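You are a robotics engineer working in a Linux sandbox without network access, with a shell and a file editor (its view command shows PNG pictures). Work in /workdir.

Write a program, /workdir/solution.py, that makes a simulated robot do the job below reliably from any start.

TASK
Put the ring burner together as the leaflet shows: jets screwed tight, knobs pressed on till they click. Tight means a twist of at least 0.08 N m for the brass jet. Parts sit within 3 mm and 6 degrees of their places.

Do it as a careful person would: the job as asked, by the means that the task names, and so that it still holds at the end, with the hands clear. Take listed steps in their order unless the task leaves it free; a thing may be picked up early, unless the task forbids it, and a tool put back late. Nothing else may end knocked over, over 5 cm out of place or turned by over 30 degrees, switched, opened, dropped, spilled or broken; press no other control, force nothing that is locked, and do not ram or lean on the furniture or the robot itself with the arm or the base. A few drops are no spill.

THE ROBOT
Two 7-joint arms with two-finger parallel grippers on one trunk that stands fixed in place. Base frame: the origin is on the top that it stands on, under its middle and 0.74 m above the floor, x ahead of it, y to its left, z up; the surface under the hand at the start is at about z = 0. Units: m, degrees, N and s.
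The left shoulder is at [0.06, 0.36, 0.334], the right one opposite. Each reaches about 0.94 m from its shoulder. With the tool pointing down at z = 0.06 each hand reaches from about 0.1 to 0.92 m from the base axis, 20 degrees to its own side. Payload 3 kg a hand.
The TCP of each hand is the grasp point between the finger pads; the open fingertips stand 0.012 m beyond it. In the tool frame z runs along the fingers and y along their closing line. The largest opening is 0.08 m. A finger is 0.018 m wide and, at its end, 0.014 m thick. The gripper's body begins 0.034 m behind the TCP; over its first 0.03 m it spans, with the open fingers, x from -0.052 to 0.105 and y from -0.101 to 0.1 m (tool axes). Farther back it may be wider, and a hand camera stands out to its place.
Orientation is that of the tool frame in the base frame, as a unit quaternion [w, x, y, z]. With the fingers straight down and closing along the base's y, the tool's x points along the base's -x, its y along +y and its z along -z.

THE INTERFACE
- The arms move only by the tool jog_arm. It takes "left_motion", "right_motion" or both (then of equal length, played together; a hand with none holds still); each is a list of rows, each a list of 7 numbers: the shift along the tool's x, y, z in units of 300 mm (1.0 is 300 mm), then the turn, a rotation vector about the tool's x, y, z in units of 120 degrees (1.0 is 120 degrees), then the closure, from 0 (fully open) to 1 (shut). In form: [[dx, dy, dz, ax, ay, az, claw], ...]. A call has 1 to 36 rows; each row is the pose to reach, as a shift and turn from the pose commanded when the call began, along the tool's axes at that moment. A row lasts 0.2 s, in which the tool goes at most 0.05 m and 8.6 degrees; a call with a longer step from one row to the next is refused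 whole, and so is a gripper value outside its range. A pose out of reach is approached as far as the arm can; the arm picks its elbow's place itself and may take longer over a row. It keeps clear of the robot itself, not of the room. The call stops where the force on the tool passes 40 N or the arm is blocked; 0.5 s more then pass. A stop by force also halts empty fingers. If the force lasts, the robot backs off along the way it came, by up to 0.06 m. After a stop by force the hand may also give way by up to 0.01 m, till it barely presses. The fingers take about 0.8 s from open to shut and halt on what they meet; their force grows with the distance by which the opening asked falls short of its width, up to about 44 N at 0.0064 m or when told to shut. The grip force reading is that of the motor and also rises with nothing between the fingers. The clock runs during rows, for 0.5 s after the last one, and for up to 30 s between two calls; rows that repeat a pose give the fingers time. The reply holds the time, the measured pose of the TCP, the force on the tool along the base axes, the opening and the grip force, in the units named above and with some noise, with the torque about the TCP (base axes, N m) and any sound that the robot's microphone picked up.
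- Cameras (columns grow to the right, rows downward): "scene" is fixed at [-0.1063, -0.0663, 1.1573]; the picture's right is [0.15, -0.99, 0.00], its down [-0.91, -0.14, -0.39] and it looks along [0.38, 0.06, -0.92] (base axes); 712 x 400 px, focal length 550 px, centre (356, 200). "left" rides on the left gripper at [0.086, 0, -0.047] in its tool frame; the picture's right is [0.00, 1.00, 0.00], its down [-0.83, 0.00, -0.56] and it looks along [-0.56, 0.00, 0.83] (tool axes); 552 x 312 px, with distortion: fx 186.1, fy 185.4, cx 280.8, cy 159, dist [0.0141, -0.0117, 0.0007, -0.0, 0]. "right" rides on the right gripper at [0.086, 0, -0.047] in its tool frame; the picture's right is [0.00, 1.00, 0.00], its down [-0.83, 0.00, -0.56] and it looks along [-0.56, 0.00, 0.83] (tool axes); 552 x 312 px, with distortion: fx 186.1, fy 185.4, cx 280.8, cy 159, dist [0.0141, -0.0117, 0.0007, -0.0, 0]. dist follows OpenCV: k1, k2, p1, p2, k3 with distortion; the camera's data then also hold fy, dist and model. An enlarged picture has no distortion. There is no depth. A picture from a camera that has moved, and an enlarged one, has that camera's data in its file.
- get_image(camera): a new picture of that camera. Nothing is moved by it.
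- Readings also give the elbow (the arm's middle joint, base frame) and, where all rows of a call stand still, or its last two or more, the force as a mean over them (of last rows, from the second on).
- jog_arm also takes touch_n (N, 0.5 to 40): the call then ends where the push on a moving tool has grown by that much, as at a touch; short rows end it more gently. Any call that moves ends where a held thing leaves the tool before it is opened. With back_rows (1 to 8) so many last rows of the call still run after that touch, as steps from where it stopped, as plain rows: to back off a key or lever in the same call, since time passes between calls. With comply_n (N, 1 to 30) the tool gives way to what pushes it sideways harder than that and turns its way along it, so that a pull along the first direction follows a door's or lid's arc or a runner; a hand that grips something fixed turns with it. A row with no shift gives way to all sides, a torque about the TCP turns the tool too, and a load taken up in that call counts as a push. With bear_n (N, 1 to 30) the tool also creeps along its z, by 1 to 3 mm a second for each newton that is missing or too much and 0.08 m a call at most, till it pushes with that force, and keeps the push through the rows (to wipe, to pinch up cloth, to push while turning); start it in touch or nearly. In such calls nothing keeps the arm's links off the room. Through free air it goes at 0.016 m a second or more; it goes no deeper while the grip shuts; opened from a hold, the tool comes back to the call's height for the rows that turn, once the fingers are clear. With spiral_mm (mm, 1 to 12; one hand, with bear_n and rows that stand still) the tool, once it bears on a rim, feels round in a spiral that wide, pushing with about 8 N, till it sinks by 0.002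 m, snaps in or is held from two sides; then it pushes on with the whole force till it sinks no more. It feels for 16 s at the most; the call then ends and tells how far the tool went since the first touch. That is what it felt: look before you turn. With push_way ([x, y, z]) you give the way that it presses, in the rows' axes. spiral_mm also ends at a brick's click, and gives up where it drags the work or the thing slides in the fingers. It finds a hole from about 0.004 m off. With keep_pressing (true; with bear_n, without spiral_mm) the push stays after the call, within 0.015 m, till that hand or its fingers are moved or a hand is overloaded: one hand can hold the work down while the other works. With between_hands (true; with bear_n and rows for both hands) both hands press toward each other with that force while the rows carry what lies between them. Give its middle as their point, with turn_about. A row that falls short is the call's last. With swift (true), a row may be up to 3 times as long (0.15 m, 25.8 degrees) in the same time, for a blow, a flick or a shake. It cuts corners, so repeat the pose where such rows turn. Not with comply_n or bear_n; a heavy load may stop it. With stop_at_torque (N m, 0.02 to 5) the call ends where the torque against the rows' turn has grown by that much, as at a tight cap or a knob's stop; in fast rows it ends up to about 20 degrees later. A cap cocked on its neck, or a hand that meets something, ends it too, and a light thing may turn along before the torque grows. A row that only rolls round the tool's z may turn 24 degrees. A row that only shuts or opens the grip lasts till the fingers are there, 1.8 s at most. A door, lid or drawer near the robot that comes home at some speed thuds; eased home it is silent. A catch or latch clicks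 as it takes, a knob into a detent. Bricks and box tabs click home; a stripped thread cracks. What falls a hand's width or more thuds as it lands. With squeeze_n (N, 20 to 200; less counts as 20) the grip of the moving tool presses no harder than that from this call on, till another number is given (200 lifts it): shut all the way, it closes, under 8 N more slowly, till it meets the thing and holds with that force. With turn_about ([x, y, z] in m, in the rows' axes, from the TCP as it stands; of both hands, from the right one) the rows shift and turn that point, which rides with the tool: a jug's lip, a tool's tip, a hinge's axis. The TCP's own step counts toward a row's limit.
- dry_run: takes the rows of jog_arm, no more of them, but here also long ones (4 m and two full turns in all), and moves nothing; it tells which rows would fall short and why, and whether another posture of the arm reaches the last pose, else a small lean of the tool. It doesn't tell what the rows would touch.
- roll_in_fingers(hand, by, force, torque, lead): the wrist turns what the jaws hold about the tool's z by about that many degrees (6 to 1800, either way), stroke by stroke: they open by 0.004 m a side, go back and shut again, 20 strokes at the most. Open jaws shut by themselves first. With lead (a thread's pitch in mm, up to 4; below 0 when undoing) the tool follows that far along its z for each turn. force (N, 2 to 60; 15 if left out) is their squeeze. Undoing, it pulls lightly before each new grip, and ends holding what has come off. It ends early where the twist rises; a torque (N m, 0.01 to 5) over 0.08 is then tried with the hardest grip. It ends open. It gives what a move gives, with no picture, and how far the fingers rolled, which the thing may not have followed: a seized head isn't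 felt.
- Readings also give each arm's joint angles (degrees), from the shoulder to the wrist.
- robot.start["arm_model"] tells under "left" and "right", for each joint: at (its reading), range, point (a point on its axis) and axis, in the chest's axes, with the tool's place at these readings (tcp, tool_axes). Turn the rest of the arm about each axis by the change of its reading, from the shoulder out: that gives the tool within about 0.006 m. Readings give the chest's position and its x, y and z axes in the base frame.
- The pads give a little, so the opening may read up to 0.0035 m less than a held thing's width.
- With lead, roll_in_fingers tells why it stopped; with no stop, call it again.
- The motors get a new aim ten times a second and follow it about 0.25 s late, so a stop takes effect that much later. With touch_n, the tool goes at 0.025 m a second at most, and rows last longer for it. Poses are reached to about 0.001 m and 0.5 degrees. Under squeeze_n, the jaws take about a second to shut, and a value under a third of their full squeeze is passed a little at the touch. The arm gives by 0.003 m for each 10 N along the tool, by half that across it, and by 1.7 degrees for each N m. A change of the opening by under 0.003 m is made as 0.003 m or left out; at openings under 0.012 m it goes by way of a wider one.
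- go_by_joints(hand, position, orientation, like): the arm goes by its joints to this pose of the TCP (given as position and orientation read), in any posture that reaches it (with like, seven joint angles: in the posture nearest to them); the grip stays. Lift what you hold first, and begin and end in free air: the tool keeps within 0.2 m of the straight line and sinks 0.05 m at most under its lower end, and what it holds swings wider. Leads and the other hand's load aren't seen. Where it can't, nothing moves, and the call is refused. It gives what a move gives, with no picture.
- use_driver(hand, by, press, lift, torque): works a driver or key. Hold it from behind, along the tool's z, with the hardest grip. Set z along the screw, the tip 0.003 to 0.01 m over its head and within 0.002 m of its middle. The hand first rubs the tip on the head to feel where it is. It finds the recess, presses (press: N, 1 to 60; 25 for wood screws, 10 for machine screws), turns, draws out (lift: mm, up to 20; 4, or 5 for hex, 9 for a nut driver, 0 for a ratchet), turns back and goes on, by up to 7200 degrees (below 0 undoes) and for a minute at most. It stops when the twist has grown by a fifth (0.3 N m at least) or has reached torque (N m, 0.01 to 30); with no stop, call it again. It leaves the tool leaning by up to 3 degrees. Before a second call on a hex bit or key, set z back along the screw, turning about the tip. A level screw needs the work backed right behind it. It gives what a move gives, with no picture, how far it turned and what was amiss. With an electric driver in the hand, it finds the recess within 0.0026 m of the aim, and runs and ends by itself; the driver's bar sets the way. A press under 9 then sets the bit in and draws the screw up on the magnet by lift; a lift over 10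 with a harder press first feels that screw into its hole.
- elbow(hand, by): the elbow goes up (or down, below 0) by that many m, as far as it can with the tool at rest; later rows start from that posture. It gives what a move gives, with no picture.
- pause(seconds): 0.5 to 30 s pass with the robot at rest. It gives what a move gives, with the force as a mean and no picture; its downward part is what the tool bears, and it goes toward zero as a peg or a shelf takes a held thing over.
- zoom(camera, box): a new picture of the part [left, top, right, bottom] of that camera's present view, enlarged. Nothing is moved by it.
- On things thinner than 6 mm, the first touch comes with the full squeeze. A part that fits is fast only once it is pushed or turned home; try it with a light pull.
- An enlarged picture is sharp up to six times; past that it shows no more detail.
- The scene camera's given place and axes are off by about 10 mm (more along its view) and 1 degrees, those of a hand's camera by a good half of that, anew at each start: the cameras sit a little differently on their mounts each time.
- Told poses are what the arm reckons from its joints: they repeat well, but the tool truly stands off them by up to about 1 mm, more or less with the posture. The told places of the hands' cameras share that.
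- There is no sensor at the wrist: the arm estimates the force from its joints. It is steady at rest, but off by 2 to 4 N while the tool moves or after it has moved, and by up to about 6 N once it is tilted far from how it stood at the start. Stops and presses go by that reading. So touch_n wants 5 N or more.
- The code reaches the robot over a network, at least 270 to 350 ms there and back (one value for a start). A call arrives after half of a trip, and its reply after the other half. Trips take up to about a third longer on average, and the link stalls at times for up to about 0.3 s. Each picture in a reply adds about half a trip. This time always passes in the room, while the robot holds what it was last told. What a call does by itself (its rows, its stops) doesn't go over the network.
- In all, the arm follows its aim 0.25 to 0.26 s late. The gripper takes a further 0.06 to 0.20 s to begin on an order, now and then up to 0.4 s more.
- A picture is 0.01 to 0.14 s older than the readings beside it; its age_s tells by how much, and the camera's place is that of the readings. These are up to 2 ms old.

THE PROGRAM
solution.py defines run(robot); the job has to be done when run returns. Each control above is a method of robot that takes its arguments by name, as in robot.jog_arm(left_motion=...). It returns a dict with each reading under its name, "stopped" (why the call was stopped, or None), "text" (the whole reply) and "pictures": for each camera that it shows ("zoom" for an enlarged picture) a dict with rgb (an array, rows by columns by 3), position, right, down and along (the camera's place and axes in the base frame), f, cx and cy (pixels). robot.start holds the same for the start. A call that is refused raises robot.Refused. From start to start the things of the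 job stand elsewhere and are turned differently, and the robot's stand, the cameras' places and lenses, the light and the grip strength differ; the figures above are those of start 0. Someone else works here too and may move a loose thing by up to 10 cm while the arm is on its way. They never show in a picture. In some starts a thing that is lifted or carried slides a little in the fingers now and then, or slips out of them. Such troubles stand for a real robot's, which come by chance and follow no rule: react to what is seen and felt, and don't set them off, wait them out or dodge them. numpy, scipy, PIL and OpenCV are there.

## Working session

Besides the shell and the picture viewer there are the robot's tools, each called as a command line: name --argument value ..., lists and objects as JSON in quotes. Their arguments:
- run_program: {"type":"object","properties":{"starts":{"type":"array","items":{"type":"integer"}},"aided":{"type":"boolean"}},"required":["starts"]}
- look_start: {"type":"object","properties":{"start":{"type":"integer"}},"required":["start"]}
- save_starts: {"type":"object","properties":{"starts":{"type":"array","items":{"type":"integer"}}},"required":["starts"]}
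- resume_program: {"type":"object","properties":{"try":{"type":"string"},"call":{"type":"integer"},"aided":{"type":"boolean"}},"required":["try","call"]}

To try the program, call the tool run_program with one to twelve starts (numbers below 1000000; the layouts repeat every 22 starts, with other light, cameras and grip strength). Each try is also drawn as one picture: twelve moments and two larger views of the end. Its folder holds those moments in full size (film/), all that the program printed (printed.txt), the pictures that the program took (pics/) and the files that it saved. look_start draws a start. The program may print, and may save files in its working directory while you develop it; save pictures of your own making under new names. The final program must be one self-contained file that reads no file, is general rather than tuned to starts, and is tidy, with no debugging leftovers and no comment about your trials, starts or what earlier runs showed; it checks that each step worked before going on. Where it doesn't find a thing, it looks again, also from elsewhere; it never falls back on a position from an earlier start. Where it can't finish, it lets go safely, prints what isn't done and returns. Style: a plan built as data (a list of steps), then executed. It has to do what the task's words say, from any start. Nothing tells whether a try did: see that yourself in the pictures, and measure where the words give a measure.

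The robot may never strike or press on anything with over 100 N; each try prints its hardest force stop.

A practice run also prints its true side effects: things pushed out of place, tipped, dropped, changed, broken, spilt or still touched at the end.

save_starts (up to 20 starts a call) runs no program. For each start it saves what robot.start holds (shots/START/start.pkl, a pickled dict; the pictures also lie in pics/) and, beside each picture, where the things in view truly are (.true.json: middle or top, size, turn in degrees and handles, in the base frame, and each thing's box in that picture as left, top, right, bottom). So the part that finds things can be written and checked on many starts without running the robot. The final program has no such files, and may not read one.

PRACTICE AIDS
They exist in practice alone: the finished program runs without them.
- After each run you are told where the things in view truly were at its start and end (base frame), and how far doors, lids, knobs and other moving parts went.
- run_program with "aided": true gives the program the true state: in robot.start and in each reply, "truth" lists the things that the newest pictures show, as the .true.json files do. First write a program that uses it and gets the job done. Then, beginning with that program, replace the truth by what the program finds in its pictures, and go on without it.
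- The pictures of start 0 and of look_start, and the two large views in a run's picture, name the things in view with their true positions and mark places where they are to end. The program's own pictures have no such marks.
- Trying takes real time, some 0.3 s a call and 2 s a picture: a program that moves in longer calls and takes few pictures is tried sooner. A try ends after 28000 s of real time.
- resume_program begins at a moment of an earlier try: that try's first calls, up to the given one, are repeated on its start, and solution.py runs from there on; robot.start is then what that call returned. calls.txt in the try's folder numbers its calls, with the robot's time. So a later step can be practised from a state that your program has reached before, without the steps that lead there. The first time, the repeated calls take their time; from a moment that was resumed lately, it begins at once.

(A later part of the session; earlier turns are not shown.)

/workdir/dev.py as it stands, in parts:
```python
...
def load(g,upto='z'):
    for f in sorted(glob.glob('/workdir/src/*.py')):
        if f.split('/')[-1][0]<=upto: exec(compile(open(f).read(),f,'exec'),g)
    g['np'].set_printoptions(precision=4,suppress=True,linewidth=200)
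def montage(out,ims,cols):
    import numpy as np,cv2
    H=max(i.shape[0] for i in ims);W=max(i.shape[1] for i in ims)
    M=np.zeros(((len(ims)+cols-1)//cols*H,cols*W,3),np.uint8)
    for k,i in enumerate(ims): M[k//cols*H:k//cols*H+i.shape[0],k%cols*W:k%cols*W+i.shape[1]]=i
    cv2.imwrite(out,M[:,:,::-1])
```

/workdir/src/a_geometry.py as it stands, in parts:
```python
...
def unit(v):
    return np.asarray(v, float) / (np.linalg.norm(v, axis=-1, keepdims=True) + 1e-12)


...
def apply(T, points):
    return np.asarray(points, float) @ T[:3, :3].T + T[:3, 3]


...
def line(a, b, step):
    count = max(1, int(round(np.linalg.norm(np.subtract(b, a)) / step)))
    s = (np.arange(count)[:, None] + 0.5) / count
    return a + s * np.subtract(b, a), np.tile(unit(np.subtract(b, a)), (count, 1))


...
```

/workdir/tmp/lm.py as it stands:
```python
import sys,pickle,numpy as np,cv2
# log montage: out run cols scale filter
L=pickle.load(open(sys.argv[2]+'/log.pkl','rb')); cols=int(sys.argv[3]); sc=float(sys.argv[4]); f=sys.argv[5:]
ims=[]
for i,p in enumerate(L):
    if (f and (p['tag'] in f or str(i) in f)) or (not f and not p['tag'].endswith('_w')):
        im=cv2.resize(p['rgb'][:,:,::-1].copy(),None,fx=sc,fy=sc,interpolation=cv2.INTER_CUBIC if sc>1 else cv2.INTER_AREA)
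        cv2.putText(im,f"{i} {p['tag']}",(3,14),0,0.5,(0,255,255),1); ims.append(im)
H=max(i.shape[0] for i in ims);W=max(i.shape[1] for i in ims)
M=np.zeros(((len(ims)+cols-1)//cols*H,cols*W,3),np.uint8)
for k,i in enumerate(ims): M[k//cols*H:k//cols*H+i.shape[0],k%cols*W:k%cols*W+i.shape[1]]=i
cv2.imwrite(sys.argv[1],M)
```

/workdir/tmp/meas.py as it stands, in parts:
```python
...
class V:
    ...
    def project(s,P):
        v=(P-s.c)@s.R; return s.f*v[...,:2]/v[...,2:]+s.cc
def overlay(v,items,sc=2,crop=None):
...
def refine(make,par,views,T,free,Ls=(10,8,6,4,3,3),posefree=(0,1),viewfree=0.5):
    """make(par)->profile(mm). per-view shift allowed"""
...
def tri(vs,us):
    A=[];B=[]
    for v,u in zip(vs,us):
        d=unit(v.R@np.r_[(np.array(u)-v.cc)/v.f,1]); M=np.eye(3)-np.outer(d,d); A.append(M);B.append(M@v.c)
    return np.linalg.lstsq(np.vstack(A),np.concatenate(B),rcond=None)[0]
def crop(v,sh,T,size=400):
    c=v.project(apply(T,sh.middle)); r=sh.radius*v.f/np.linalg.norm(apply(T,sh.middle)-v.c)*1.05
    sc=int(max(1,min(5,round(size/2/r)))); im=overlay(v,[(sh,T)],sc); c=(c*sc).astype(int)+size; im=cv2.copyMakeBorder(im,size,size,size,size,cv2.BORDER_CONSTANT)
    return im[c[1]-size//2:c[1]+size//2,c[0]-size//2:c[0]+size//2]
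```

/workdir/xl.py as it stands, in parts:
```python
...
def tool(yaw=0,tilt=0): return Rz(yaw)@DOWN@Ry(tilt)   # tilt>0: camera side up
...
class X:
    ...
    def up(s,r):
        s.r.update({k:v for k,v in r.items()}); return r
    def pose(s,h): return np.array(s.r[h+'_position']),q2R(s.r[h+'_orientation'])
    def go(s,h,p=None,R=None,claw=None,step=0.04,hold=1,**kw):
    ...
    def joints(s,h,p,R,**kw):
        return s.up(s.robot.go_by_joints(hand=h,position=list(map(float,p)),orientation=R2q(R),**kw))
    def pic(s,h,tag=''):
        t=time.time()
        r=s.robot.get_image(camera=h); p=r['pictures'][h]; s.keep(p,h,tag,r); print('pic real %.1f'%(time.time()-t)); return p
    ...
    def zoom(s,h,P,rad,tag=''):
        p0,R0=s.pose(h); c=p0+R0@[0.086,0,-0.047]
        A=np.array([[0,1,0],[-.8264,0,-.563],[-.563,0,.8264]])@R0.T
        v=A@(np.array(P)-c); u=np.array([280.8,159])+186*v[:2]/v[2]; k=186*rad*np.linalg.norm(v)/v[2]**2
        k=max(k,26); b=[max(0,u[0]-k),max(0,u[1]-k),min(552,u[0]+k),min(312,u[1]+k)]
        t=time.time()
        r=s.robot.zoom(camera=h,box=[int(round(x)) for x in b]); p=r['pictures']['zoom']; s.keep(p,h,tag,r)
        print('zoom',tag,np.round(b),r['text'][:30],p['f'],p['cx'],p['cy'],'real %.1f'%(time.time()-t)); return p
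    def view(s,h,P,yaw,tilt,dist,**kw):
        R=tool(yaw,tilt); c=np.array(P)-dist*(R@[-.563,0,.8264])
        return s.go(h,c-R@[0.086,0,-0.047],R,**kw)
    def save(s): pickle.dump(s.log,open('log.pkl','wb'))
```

View /workdir/tmp/a.png

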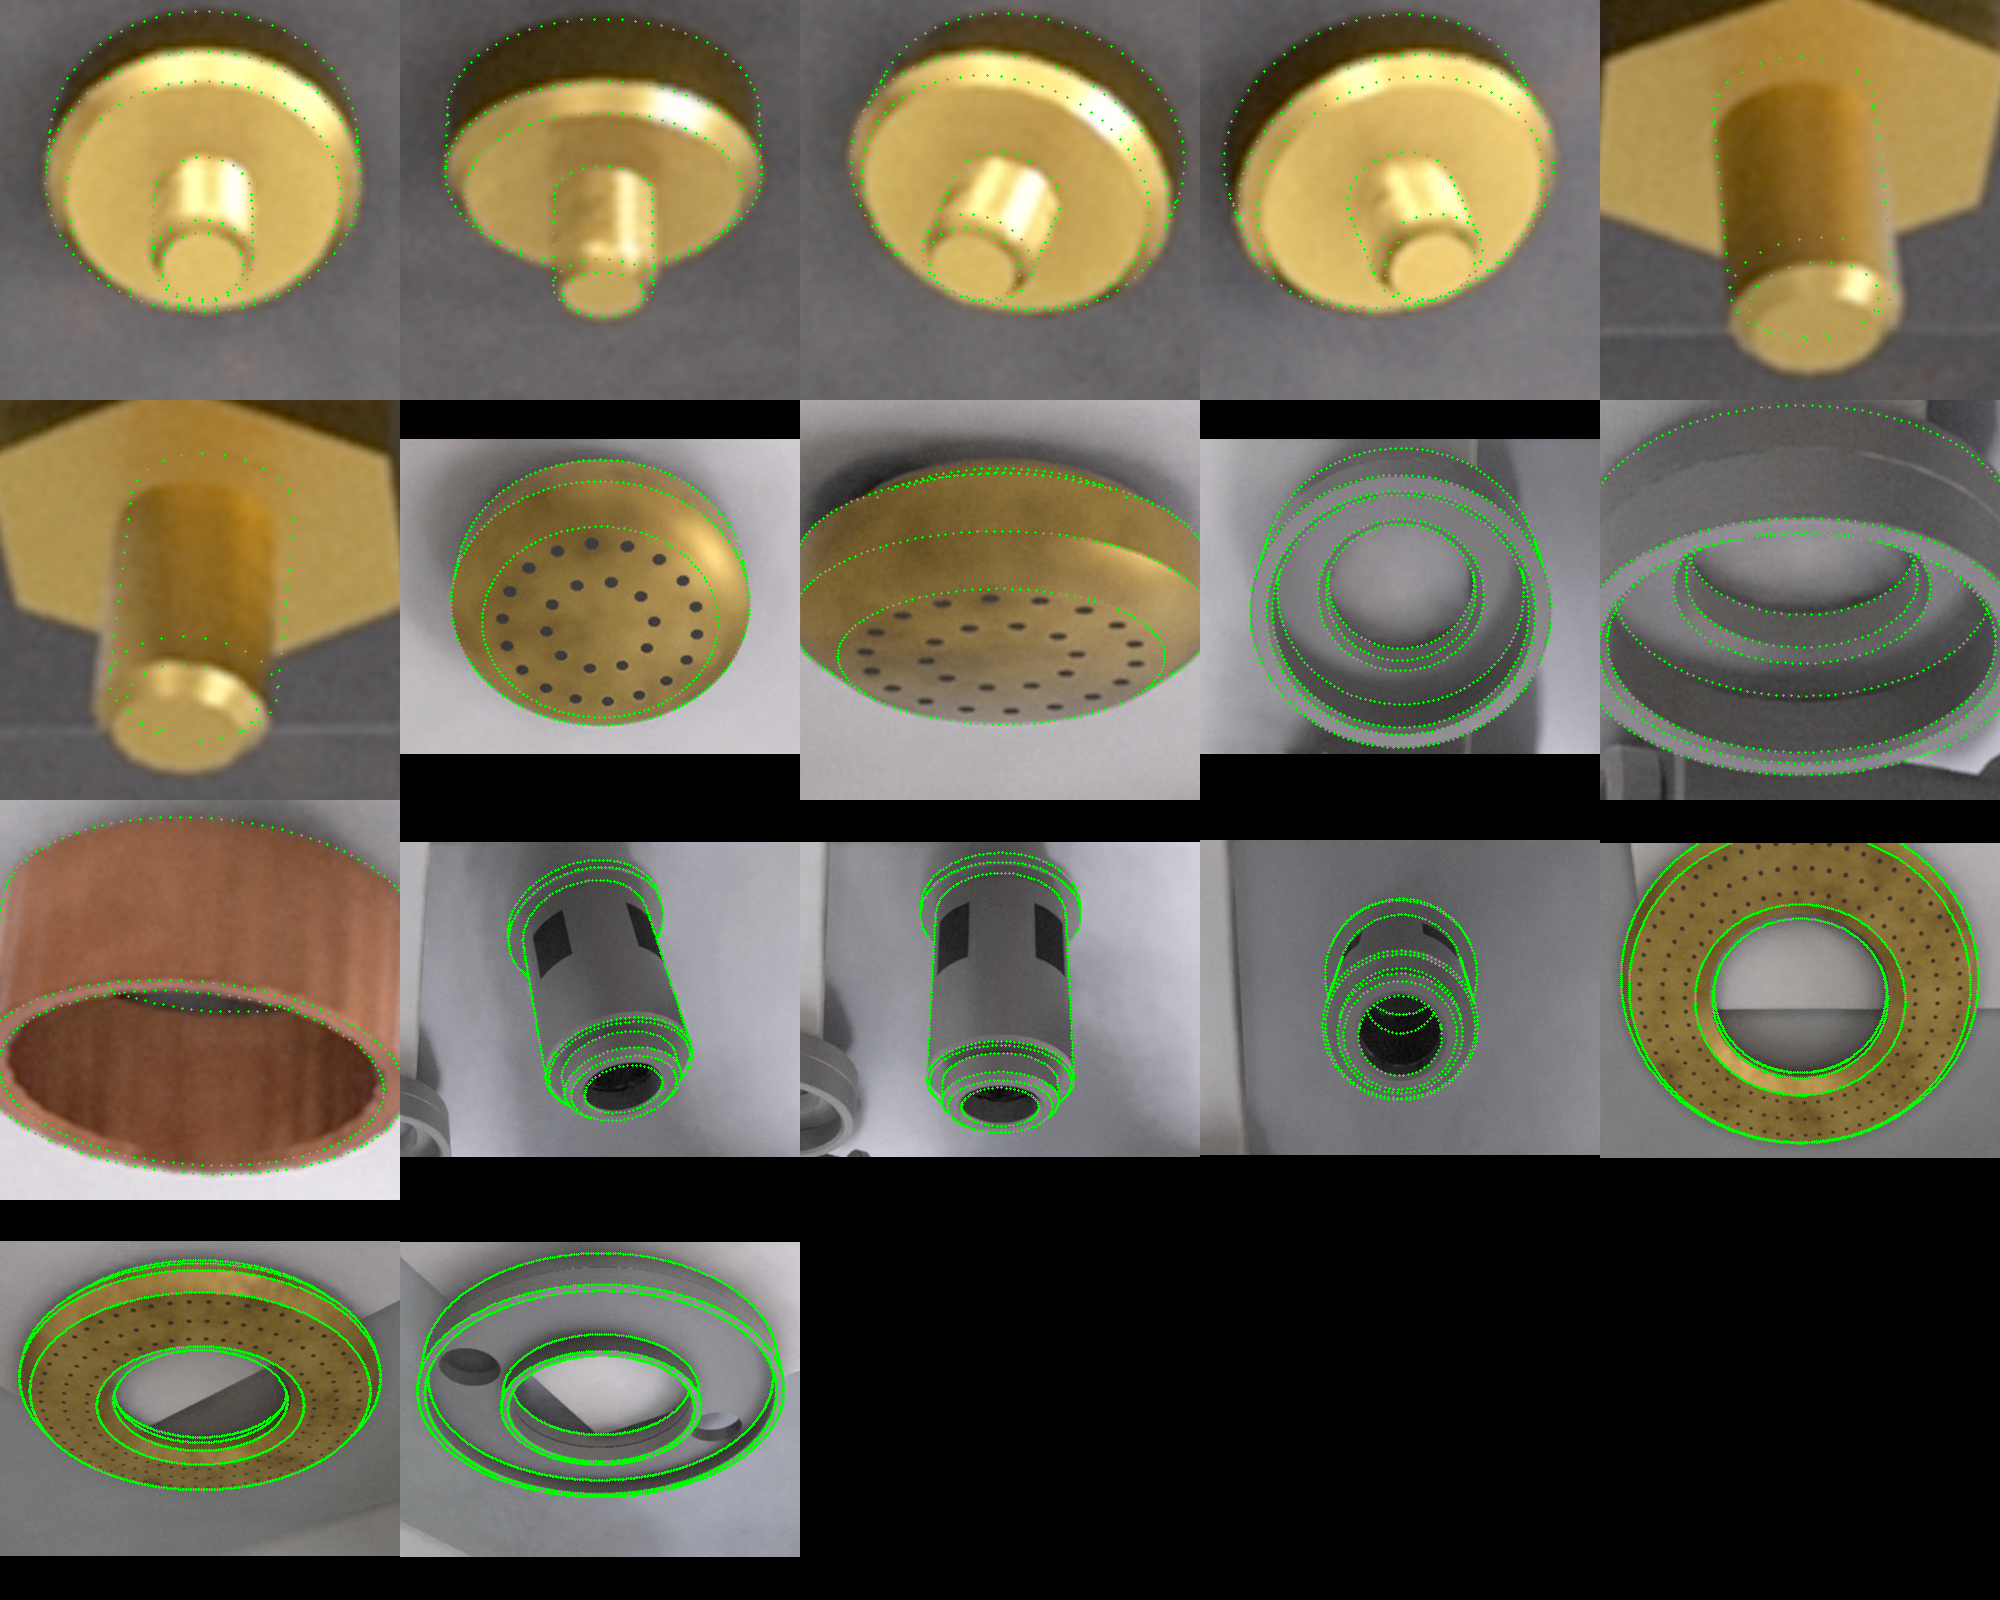

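```bash
cd /workdir; cat >> tmp/meas.py <<'E'
def rect(v,O,A,B,ra,rb,ppm,grid=10,gamma=0.6):
    a=np.arange(ra[0],ra[1],1/ppm);b=np.arange(rb[1],rb[0],-1/ppm)
    P=np.array(O)+(a[None,:,None]*np.array(A)+b[:,None,None]*np.array(B))*MM; u=v.project(P).astype(np.float32)
    im=cv2.remap(v.rgb,u[...,0],u[...,1],cv2.INTER_CUBIC); im=(255*(im/255.)**gamma).astype(np.uint8); g=im.copy()
    for t in range(int(np.ceil(ra[0]/grid))*grid,int(ra[1]),grid):
        x=int((t-ra[0])*ppm); cv2.line(g,(x,0),(x,9999),(0,255,255),1); cv2.putText(im,str(t),(x+1,10),0,0.35,(255,255,0),1);cv2.putText(g,str(t),(x+1,10),0,0.35,(255,255,0),1)
    for t in range(int(np.ceil(rb[0]/grid))*grid,int(rb[1]),grid):
        y=int((rb[1]-t)*ppm); cv2.line(g,(0,y),(9999,y),(0,255,255),1); cv2.putText(im,str(t),(1,y-1),0,0.35,(255,255,0),1);cv2.putText(g,str(t),(1,y-1),0,0.35,(255,255,0),1)
    return cv2.addWeighted(im,0.7,g,0.3,0)
E
cat > tmp/m1.py <<'E'
exec(open('tmp/meas.py').read())
ims=[]
ims.append(rect(V(L6[13],mount),[0.27,-0.295,0.01],X,Z,(-45,55),(-5,100),6))
ims.append(rect(V(L6[15],mount),[0.27,-0.295,0.01],X,Z,(-45,55),(-5,100),6))
d=unit([-1,-1,0]);e=np.cross(Z,d)
ims.append(rect(V(L6[23],mount),[0.38,-0.035,0.072],e,d,(-25,25),(85,137),12,grid=5,gamma=0.45))
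ims.append(rect(V(L6[25],mount),[0.38,-0.035,0.072],e,d,(-25,25),(85,137),12,grid=5,gamma=0.45))
ims.append(rect(V(L6[17],mount),[0.38,-0.035,0.040],-Y,X,(-75,75),(-185,-90),4,gamma=0.5))
ims.append(rect(V(L6[44],mount),[0.504,0.3643,0.018],Rotation.from_euler('z',-53,degrees=True).apply(X),Rotation.from_euler('z',-53,degrees=True).apply(Y),(-100,100),(-100,100),3))
dev.montage('tmp/a.png',ims,3)
ims=[]
z=np.zeros(6)
for i,A,B,ra,off in((1,-X,-Z,(-70,120),0),(4,-X,-Z,(-120,120),0)):
    ims.append(rect(V(L7[i],z),[0.42,-0.12,0.30],A,B,ra,(-135,20),4,gamma=0.8))
for i,A,B,ra,off in((2,-X,-Z,(-30,30),0.05),(5,-X,-Z,(0,75),0.009)):
    ims.append(rect(V(L7[i],z),[0.42,-0.12+off,0.30],A,B,ra,(-40,16),11,grid=5,gamma=0.8))
dev.montage('tmp/b.png',ims,2)
E
python3 tmp/m1.py
```

```text
(no output)
```

View /workdir/tmp/a.png

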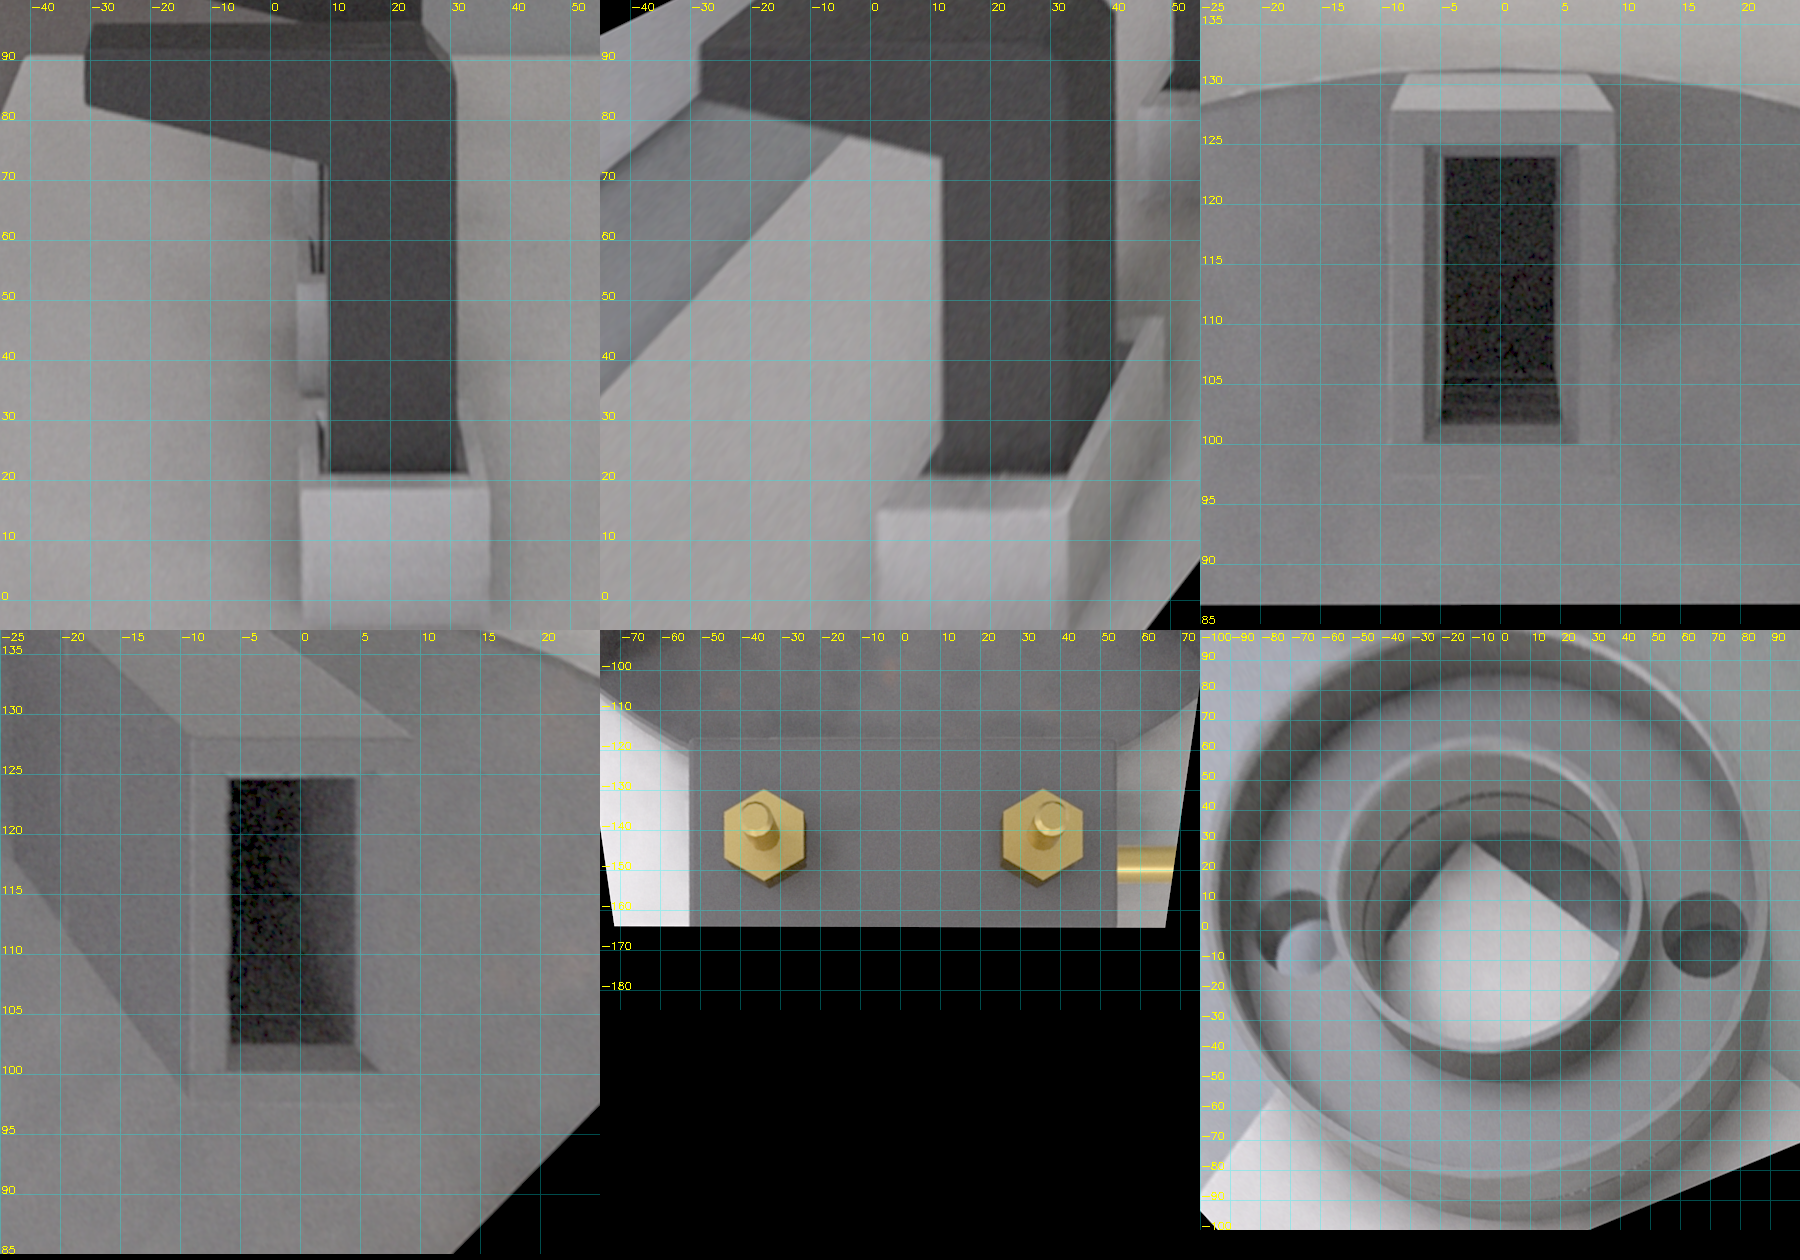

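View /workdir/tmp/b.png

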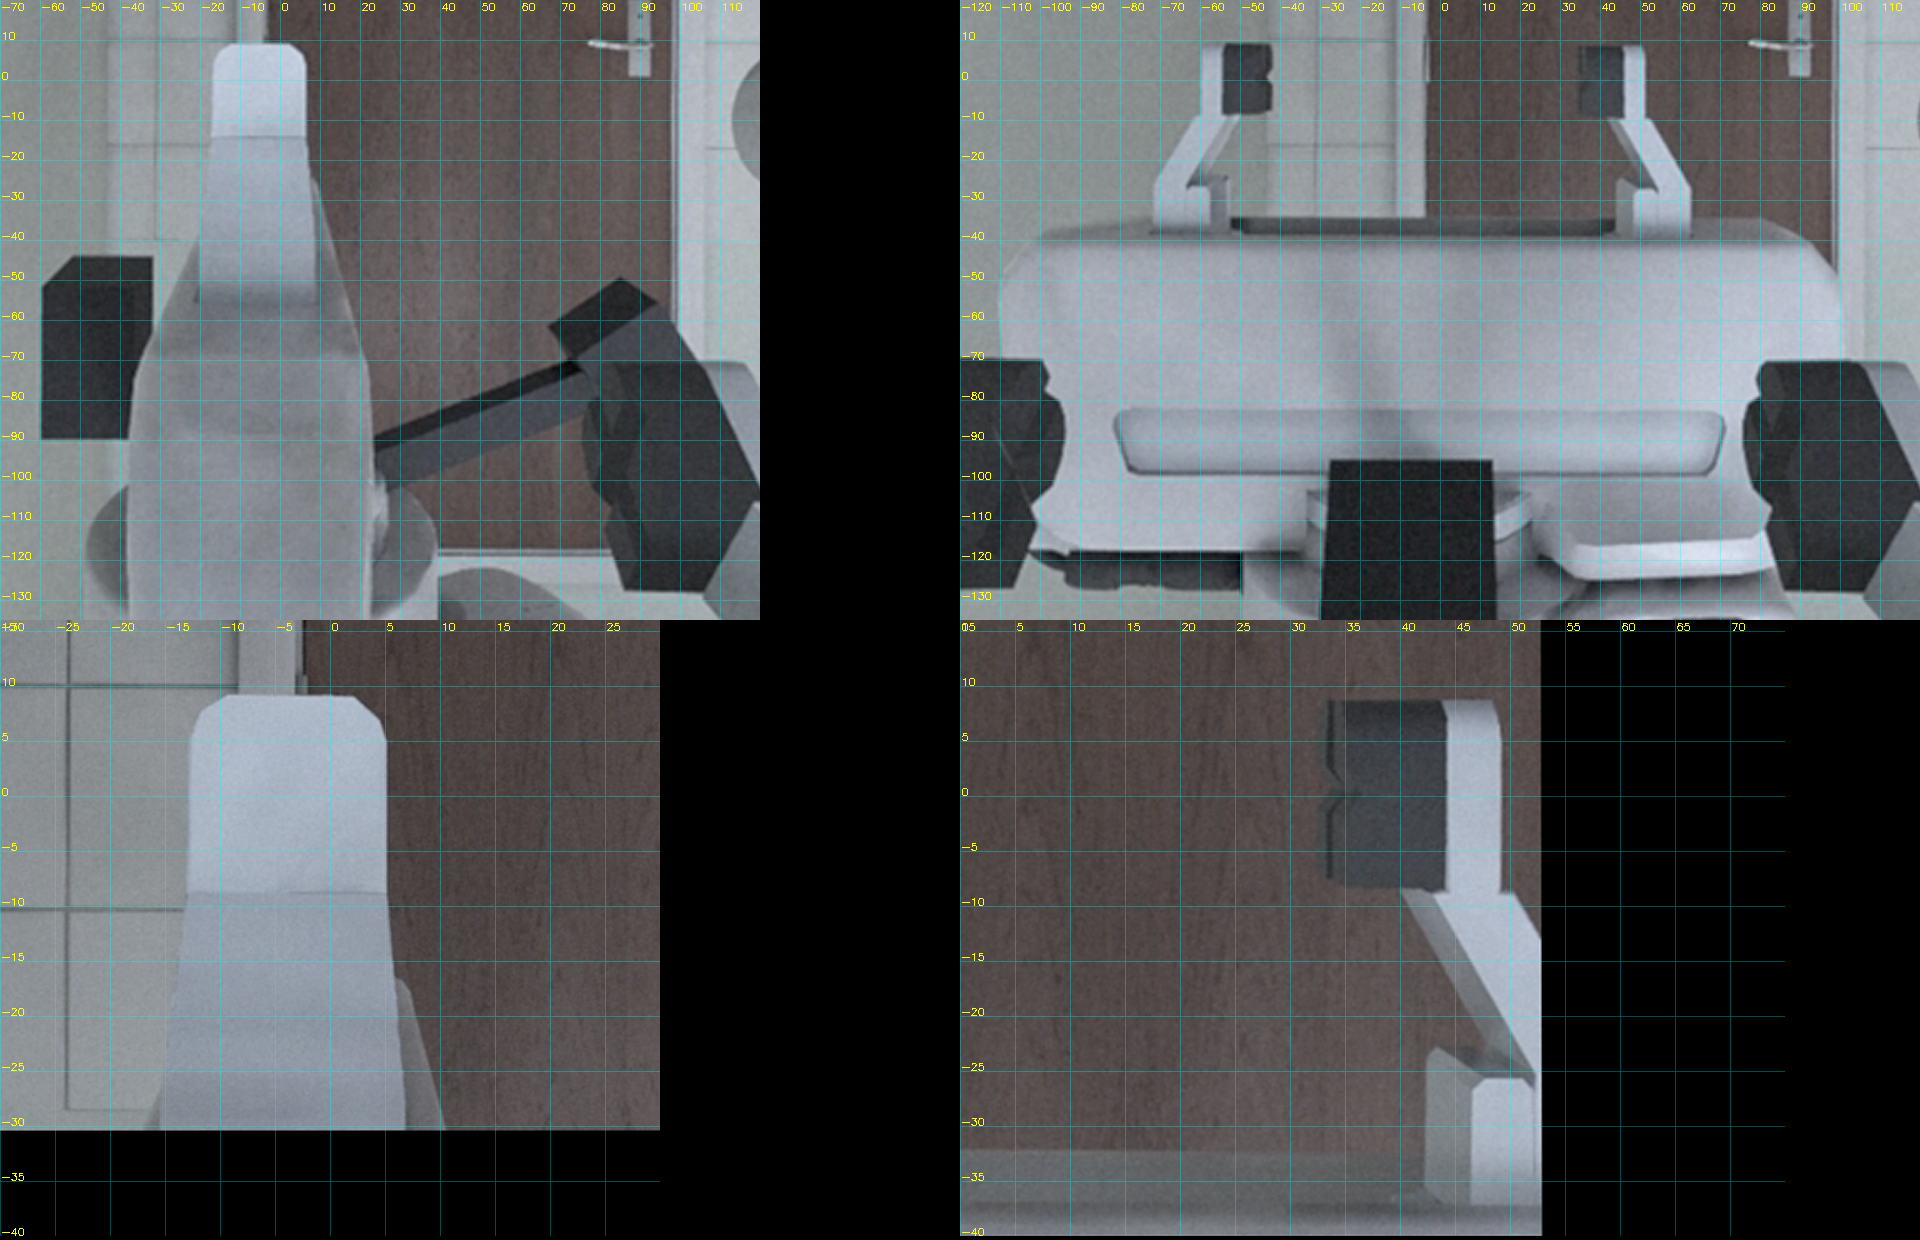

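```bash
cd /workdir
cat > exp5.py <<'E'
def run(robot):
    x=X(robot); h='right'
    R=tool(-90,-35); c=np.array([0.38,0.16,0.12])
    x.joints('left',[0.38,0.25,0.3],tool(-90)); x.go('left',c-R@[0.086,0,-0.047],R)
    def say(r): print('>>>',' | '.join(l for l in r['text'].split('\n') if not l.startswith(('left','chest','right_elbow','right_joint','right joints'))))
    S=np.array([0.38,-0.103,0])
    x.go(h,[0.39,-0.22,0.15],tool(90),claw=0.6); x.go(h,[0.39,-0.22,0.024],hold=2); say(x.go(h,claw=1,squeeze_n=30,hold=3))
    x.go(h,[0.39,-0.22,0.12]); x.go(h,S+[0,0,0.12],tool(0)); x.go(h,S+[0,0,0.066],hold=3)
    x.zoom(h,S+[0,0,0.05],0.025,'hover'); x.zoom('left',S+[0,0,0.05],0.025,'side')
    say(x.go(h,S+[0,0,0.045],step=0.002,touch_n=6)); x.zoom('left',S+[0,0,0.05],0.025,'touch')
    say(x.up(robot.jog_arm(right_motion=[[0,0,0,0,0,0,1]]*5,bear_n=6)));x.zoom('left',S+[0,0,0.05],0.025,'bear')
    for i in range(3):
        r=x.up(robot.roll_in_fingers(hand=h,by=1800,force=15,torque=0.12,lead=1.0)); say(r); print([t for t in r['truth'] if 'jet' in t['name']]); x.claw[h]=1-r[h+'_finger_gap']/0.08
        x.zoom('left',S+[0,0,0.05],0.025,'rolled')
        if 'twist' in r['text']: break
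    x.go(h,S+[0,0,0.15],claw=0.6); x.zoom('left',S+[0,0,0.05],0.025,'done'); x.zoom(h,S+[0,0,0.05],0.025,'done')
    # knob
    x.go('left',[0.38,0.3,0.3],tool(-90))
    K=np.array([0.15,-0.15,0.01])
    for yaw,tilt in((180,0),(150,-25),(110,0)):
        x.go(h,[0.3,-0.12,0.2],tool(100)); x.view(h,K,yaw,tilt,0.22,hold=2); x.zoom(h,K,0.035,'knob'); x.pic(h,'k_w')
    x.save()
E
cat xl.py exp5.py > solution.py
```

```text
(no output)
```

run_program --starts '[0]' --aided true

```text
start 0: the program ran to its end; ended at 58 s after 36 calls; force stops 1, the hardest at 40 N; side effects: none; picture: runs/009_start0/film.png
truly, at the start (base frame, m): burner frame middle [0.362, -0.035, 0.041], turned -90.0 degrees; mixing tube middle [0.205, 0.257, 0.027], turned -107.0 degrees; copper air collar middle [0.201, 0.4, 0.016], turned 0.0 degrees; mixing tube middle [0.143, 0.118, 0.032], turned 144.0 degrees; copper air collar middle [0.266, 0.278, 0.019], turned -71.0 degrees; mixing tube middle [0.142, -0.047, 0.032], turned -132.0 degrees; copper air collar middle [0.293, 0.411, 0.017], turned 157.0 degrees; burner ring middle [0.504, 0.364, 0.019], turned -53.0 degrees; centre burner cup middle [0.205, 0.2, 0.019], turned 161.0 degrees; brass flame ring middle [0.521, -0.396, 0.018], turned -88.0 degrees; brass flame cap middle [0.396, 0.175, 0.019], turned 54.0 degrees; pan support middle [0.27, -0.3, 0.056], turned 0.0 degrees; pan support middle [0.27, -0.348, 0.056], turned 0.0 degrees; pan support middle [0.27, -0.396, 0.056], turned 0.0 degrees; pan support middle [0.27, -0.444, 0.056], turned 0.0 degrees; brass jet middle [0.39, -0.22, 0.022], turned -90.0 degrees
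truly, at the end (base frame, m): burner frame middle [0.362, -0.035, 0.041], turned -90.0 degrees; mixing tube middle [0.205, 0.257, 0.027], turned -107.0 degrees; copper air collar middle [0.201, 0.4, 0.016], turned 0.0 degrees; mixing tube middle [0.143, 0.118, 0.032], turned 144.0 degrees; copper air collar middle [0.266, 0.278, 0.019], turned -71.0 degrees; mixing tube middle [0.142, -0.047, 0.032], turned -132.0 degrees; copper air collar middle [0.293, 0.411, 0.017], turned 157.0 degrees; burner ring middle [0.504, 0.364, 0.019], turned -53.0 degrees; centre burner cup middle [0.205, 0.2, 0.019], turned 161.0 degrees; brass flame ring middle [0.521, -0.396, 0.018], turned -88.0 degrees; brass flame cap middle [0.396, 0.175, 0.019], turned 54.0 degrees; pan support middle [0.27, -0.3, 0.056], turned 0.0 degrees; pan support middle [0.27, -0.348, 0.056], turned 0.0 degrees; pan support middle [0.27, -0.396, 0.056], turned 0.0 degrees; pan support middle [0.27, -0.444, 0.056], turned 0.0 degrees; brass jet middle [0.434, -0.263, 0.022], turned -108.0 degrees
 40 N | fingers rolled: 0.0 | strokes: 0 | stopped: the jaws are shut, and hold nothing
[{'name': 'brass jet', 'centre': [0.434, -0.263, 0.022], 'size': [0.017, 0.017, 0.024], 'yaw': -108.0, 'tilt': 0, 'foot_top_z': [0.01, 0.034]}]
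zoom rolled [255. 153. 307. 205.] 6.02 times; it has an f, cx an 1121.2 274.7 36.3 real 0.9
>>> time: 33.3 | right_position: [0.3805, -0.1036, 0.0591] | right_orientation: [-0.003, -0.001, 1.0, 0.0] | right_contact_force: [-1.6, 0.1, 3.4] | right_mean force: [-1.48, 0.02, 3.3] | right_ft_torque: [-0.08, -0.21, 0.03] | right_finger_gap: 0.0 | right_gripper_force: 0.1 | stops so far: 1, the hardest at 40 N | fingers rolled: 0.0 | strokes: 0 | stopped: the jaws are shut, and hold nothing
[{'name': 'brass jet', 'centre': [0.434, -0.263, 0.022], 'size': [0.017, 0.017, 0.024], 'yaw': -108.0, 'tilt': 0, 'foot_top_z': [0.01, 0.034]}]
zoom rolled [255. 153. 307. 205.] 6.02 times; it has an f, cx an 1121.2 274.7 36.3 real 0.8
go right [ 0.38  -0.103  0.15 ] err mm [-0.7 -0.5  0.1] deg [0. 0. 0.] F [-0.8, 0.4, 1.0] gap 0.032 None t 35.4 real 1.5 []
zoom done [255. 153. 307. 205.] 6.02 times; it has an f, cx an 1121.2 274.7 36.3 real 0.7
zoom done [254. 120. 309. 175.] 5.70 times; it has an f, cx an 1060.8 272.0 222.9 real 0.6
go left [0.38 0.3  0.3 ] err mm [-0.2  0.6  0.1] deg [-0.16 -0.   -0.  ] F [-0.2, -0.5, -0.6] gap 0.08 None t 38.9 real 1.8 []
go right [ 0.3  -0.12  0.2 ] err mm [-0.6  0.   0.2] deg [ 0.12 -0.4  -0.18] F [-1.1, -0.2, 0.8] gap 0.032 None t 42.5 real 2.3 []
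go right [ 0.1879 -0.15    0.1448] err mm [14.6  3.3  6.3] deg [-0.34  0.11 -9.4 ] F [-1.0, 1.5, 1.1] gap 0.032 None t 45.8 real 2.5 []
zoom knob [262. 137. 318. 193.] 5.60 times; it has an f, cx an 1042.1 224.6 123.6 real 0.6
pic real 1.0
go right [ 0.3  -0.12  0.2 ] err mm [-0.1  0.2  1. ] deg [ 0.05  0.41 -0.02] F [-1.1, 0.5, 0.6] gap 0.032 None t 49.5 real 2.0 []
go right [ 0.2291 -0.1956  0.1162] err mm [-0.7  0.8 -0.9] deg [ 0.42 -0.23 -0.03] F [-1.1, 0.9, 1.7] gap 0.032 None t 52.1 real 1.8 []
zoom knob [252. 129. 312. 189.] 5.22 times; it has an f, cx an 971.9 269.7 157.2 real 0.7
pic real 0.9
go right [ 0.3  -0.12  0.2 ] err mm [ 1.1 -0.2 -0.2] deg [-0.09  0.07 -0.18] F [-3.0, 0.7, 1.6] gap 0.032 None t 55.5 real 1.8 []
go right [ 0.1629 -0.1856  0.1448] err mm [53.  25.2 20.8] deg [-0.09  0.07 -3.49] F [-0.3, -0.6, 3.2] gap 0.032 None t 57.2 real 1.4 []
zoom knob [300. 115. 358. 173.] 5.40 times; it has an f, cx an 1004.9 15.9 238.4 real 0.6
pic real 0.8
```

```bash
cd /workdir; d=$(ls -d runs/* | tail -1); grep -E '^(>>>|\[)' $d/printed.txt | cut -c1-900; python3 tmp/lm.py tmp/a.png $d 4 0.7
```

```text
>>> time: 13.1 | right_position: [0.3904, -0.2207, 0.0242] | right_orientation: [-0.001, 0.707, -0.707, -0.001] | right_contact_force: [-2.8, -0.2, 2.0] | right_mean force: [-2.8, -0.25, 1.91] | right_ft_torque: [0.08, -0.12, 0.01] | right_finger_gap: 0.0 | right_gripper_force: 20.1
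>>> time: 22.7 | right_position: [0.3806, -0.1035, 0.0592] | right_orientation: [-0.003, -0.001, 1.0, 0.0] | right_contact_force: [-1.1, -0.4, 3.2] | right_ft_torque: [-0.02, -0.1, -0.01] | right_finger_gap: 0.0 | right_gripper_force: 0.0 | stops so far: 1, the hardest at 40 N | stopped in row 6 (right hand): the force on the tool passed its limit at 40 N (the readings are from after the stop); the commanded pose is now the measured one
>>> time: 24.9 | right_position: [0.3805, -0.1036, 0.0591] | right_orientation: [-0.002, -0.001, 1.0, 0.0] | right_contact_force: [-2.2, -0.6, 6.1] | right_mean force: [-2.14, -0.52, 5.74] | right_ft_torque: [-0.06, -0.17, 0.02] | right_finger_gap: 0.0 | right_gripper_force: 0.1 | stops so far: 1, the hardest at 40 N
>>> time: 27.7 | right_position: [0.3805, -0.1036, 0.0591] | right_orientation: [-0.003, -0.001, 1.0, 0.0] | right_contact_force: [-1.6, 0.0, 3.3] | right_mean force: [-1.62, -0.03, 3.67] | right_ft_torque: [-0.08, -0.2, 0.04] | right_finger_gap: 0.0 | right_gripper_force: 0.1 | stops so far: 1, the hardest at 40 N | fingers rolled: 0.0 | strokes: 0 | stopped: the jaws are shut, and hold nothing
[{'name': 'brass jet', 'centre': [0.434, -0.263, 0.022], 'size': [0.017, 0.017, 0.024], 'yaw': -108.0, 'tilt': 0, 'foot_top_z': [0.01, 0.034]}]
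>>> time: 30.5 | right_position: [0.3805, -0.1036, 0.0591] | right_orientation: [-0.003, -0.001, 1.0, 0.0] | right_contact_force: [-1.6, 0.0, 3.3] | right_mean force: [-1.48, 0.03, 3.28] | right_ft_torque: [-0.08, -0.18, 0.03] | right_finger_gap: 0.0 | right_gripper_force: 0.1 | stops so far: 1, the hardest at 40 N | fingers rolled: 0.0 | strokes: 0 | stopped: the jaws are shut, and hold nothing
[{'name': 'brass jet', 'centre': [0.434, -0.263, 0.022], 'size': [0.017, 0.017, 0.024], 'yaw': -108.0, 'tilt': 0, 'foot_top_z': [0.01, 0.034]}]
>>> time: 33.3 | right_position: [0.3805, -0.1036, 0.0591] | right_orientation: [-0.003, -0.001, 1.0, 0.0] | right_contact_force: [-1.6, 0.1, 3.4] | right_mean force: [-1.48, 0.02, 3.3] | right_ft_torque: [-0.08, -0.21, 0.03] | right_finger_gap: 0.0 | right_gripper_force: 0.1 | stops so far: 1, the hardest at 40 N | fingers rolled: 0.0 | strokes: 0 | stopped: the jaws are shut, and hold nothing
[{'name': 'brass jet', 'centre': [0.434, -0.263, 0.022], 'size': [0.017, 0.017, 0.024], 'yaw': -108.0, 'tilt': 0, 'foot_top_z': [0.01, 0.034]}]
```

View /workdir/tmp/a.png

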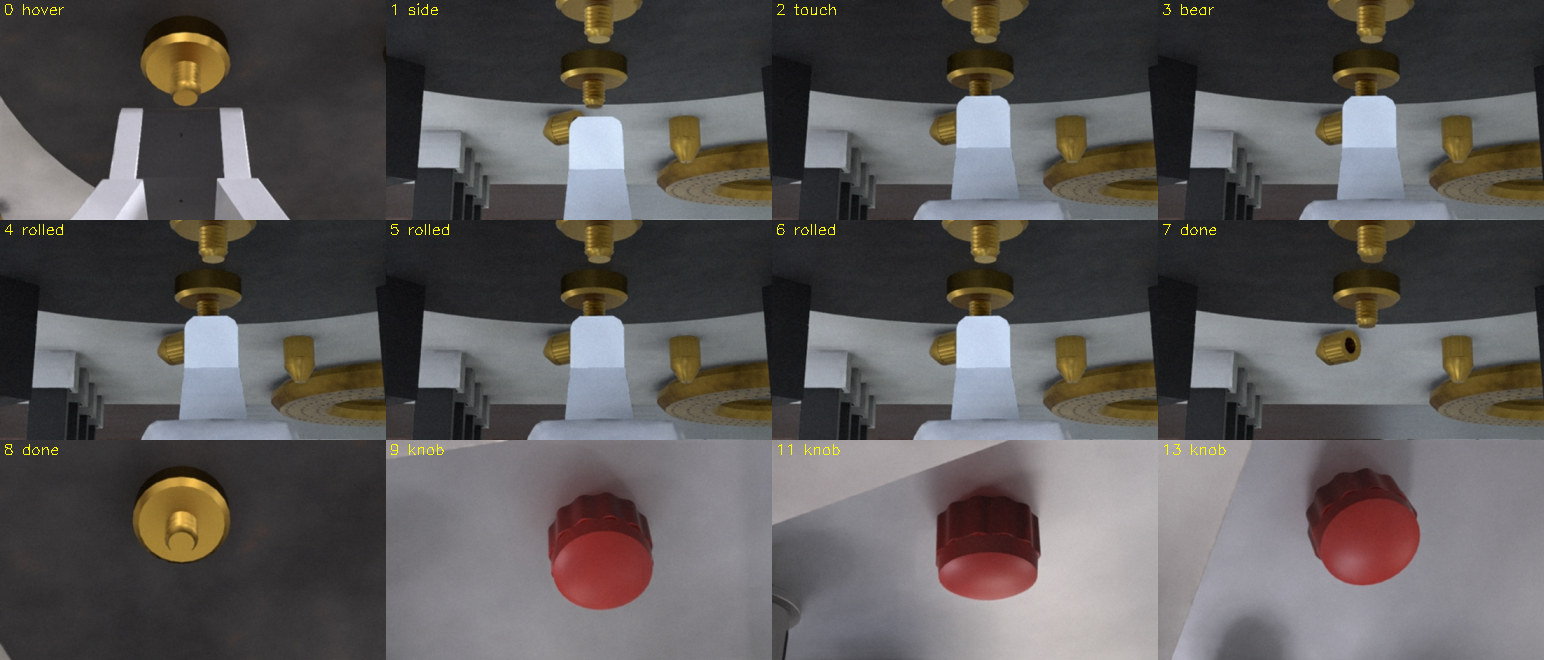

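```bash
cd /workdir; cat > exp5.py <<'E'
def run(robot):
    x=X(robot); h='right'
    R=tool(-90,-35); c=np.array([0.38,0.16,0.12])
    x.joints('left',[0.38,0.25,0.3],tool(-90)); x.go('left',c-R@[0.086,0,-0.047],R)
    def say(r): print('>>>',' | '.join(l.replace('right_','') for l in r['text'].split('\n') if not l.startswith(('left','chest','right_elbow','right_joint','right joints'))))
    def jet(near):
        t=[t for t in x.robot.get_image(camera=h)['truth'] if 'jet' in t['name']]; t=min(t,key=lambda t:np.linalg.norm(np.array(t['centre'])-near)); print('[jet',t); return t
    S=np.array([0.38,-0.103,0])
    x.go(h,[0.39,-0.22,0.15],tool(90),claw=0.6); P=np.array([0.39,-0.22,0.022])
    for i in range(2):
        P=np.array(jet(P)['centre']); x.go(h,[P[0],P[1],0.06])
    x.go(h,[P[0],P[1],0.024],hold=2); say(x.go(h,claw=1,squeeze_n=30,hold=3))
    x.go(h,[P[0],P[1],0.12]); x.go(h,S+[0,0,0.12],tool(0)); x.go(h,S+[0,0,0.066],hold=3)
    x.zoom(h,S+[0,0,0.05],0.025,'hover'); x.zoom('left',S+[0,0,0.05],0.025,'side')
    say(x.up(robot.jog_arm(right_motion=[[0,0,0,0,0,0,1]]*12,bear_n=6)));x.zoom('left',S+[0,0,0.05],0.025,'bear')
    for i in range(3):
        r=x.up(robot.roll_in_fingers(hand=h,by=1800,force=15,torque=0.12,lead=1.0)); say(r); x.claw[h]=1-r[h+'_finger_gap']/0.08
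        x.zoom('left',S+[0,0,0.05],0.025,'rolled'); jet(S)
        if 'twist' in r['text']: break
    x.go(h,S+[0,0,0.15],claw=0.6); x.zoom('left',S+[0,0,0.05],0.025,'done'); x.zoom(h,S+[0,0,0.05],0.025,'done')
    x.save()
E
cat xl.py exp5.py > solution.py
cat > tmp/m1.py <<'E'
exec(open('tmp/meas.py').read())
L9=pickle.load(open('runs/009_start0/log.pkl','rb'))
vs=[V(L9[i],mount) for i in (9,11,13)]
P=tri(vs,[(216/.7,128/.7),(216/.7,133/.7),(212/.7,100/.7)]);print(P)
def knob(r,z1,r2,z2,rt,h): return [(0,0),(r,0),(r,z1),(r2,z1),(r2,z2),(rt,h-0.5),(0,h)]
sh,T=refine(knob,dict(r=16.5,z1=14,r2=16,z2=19,rt=8,h=22),vs,pose([P[0],P[1],0]),['r','z1','r2','z2'])
dev.montage('tmp/b.png',[crop(v,sh,T) for v in vs]+[L9[i]['rgb'] for i in (10,12,14)],3)
E
python3 tmp/m1.py
```

```text
[ 0.1462 -0.1603  0.0173]
{'r': 16.63, 'z1': 13.08, 'r2': 15.4, 'z2': 19.37, 'rt': 8.0, 'h': 22.0} [ 0.1468 -0.1603  0.    ] [-0.  0.  1.] res 0.45
```

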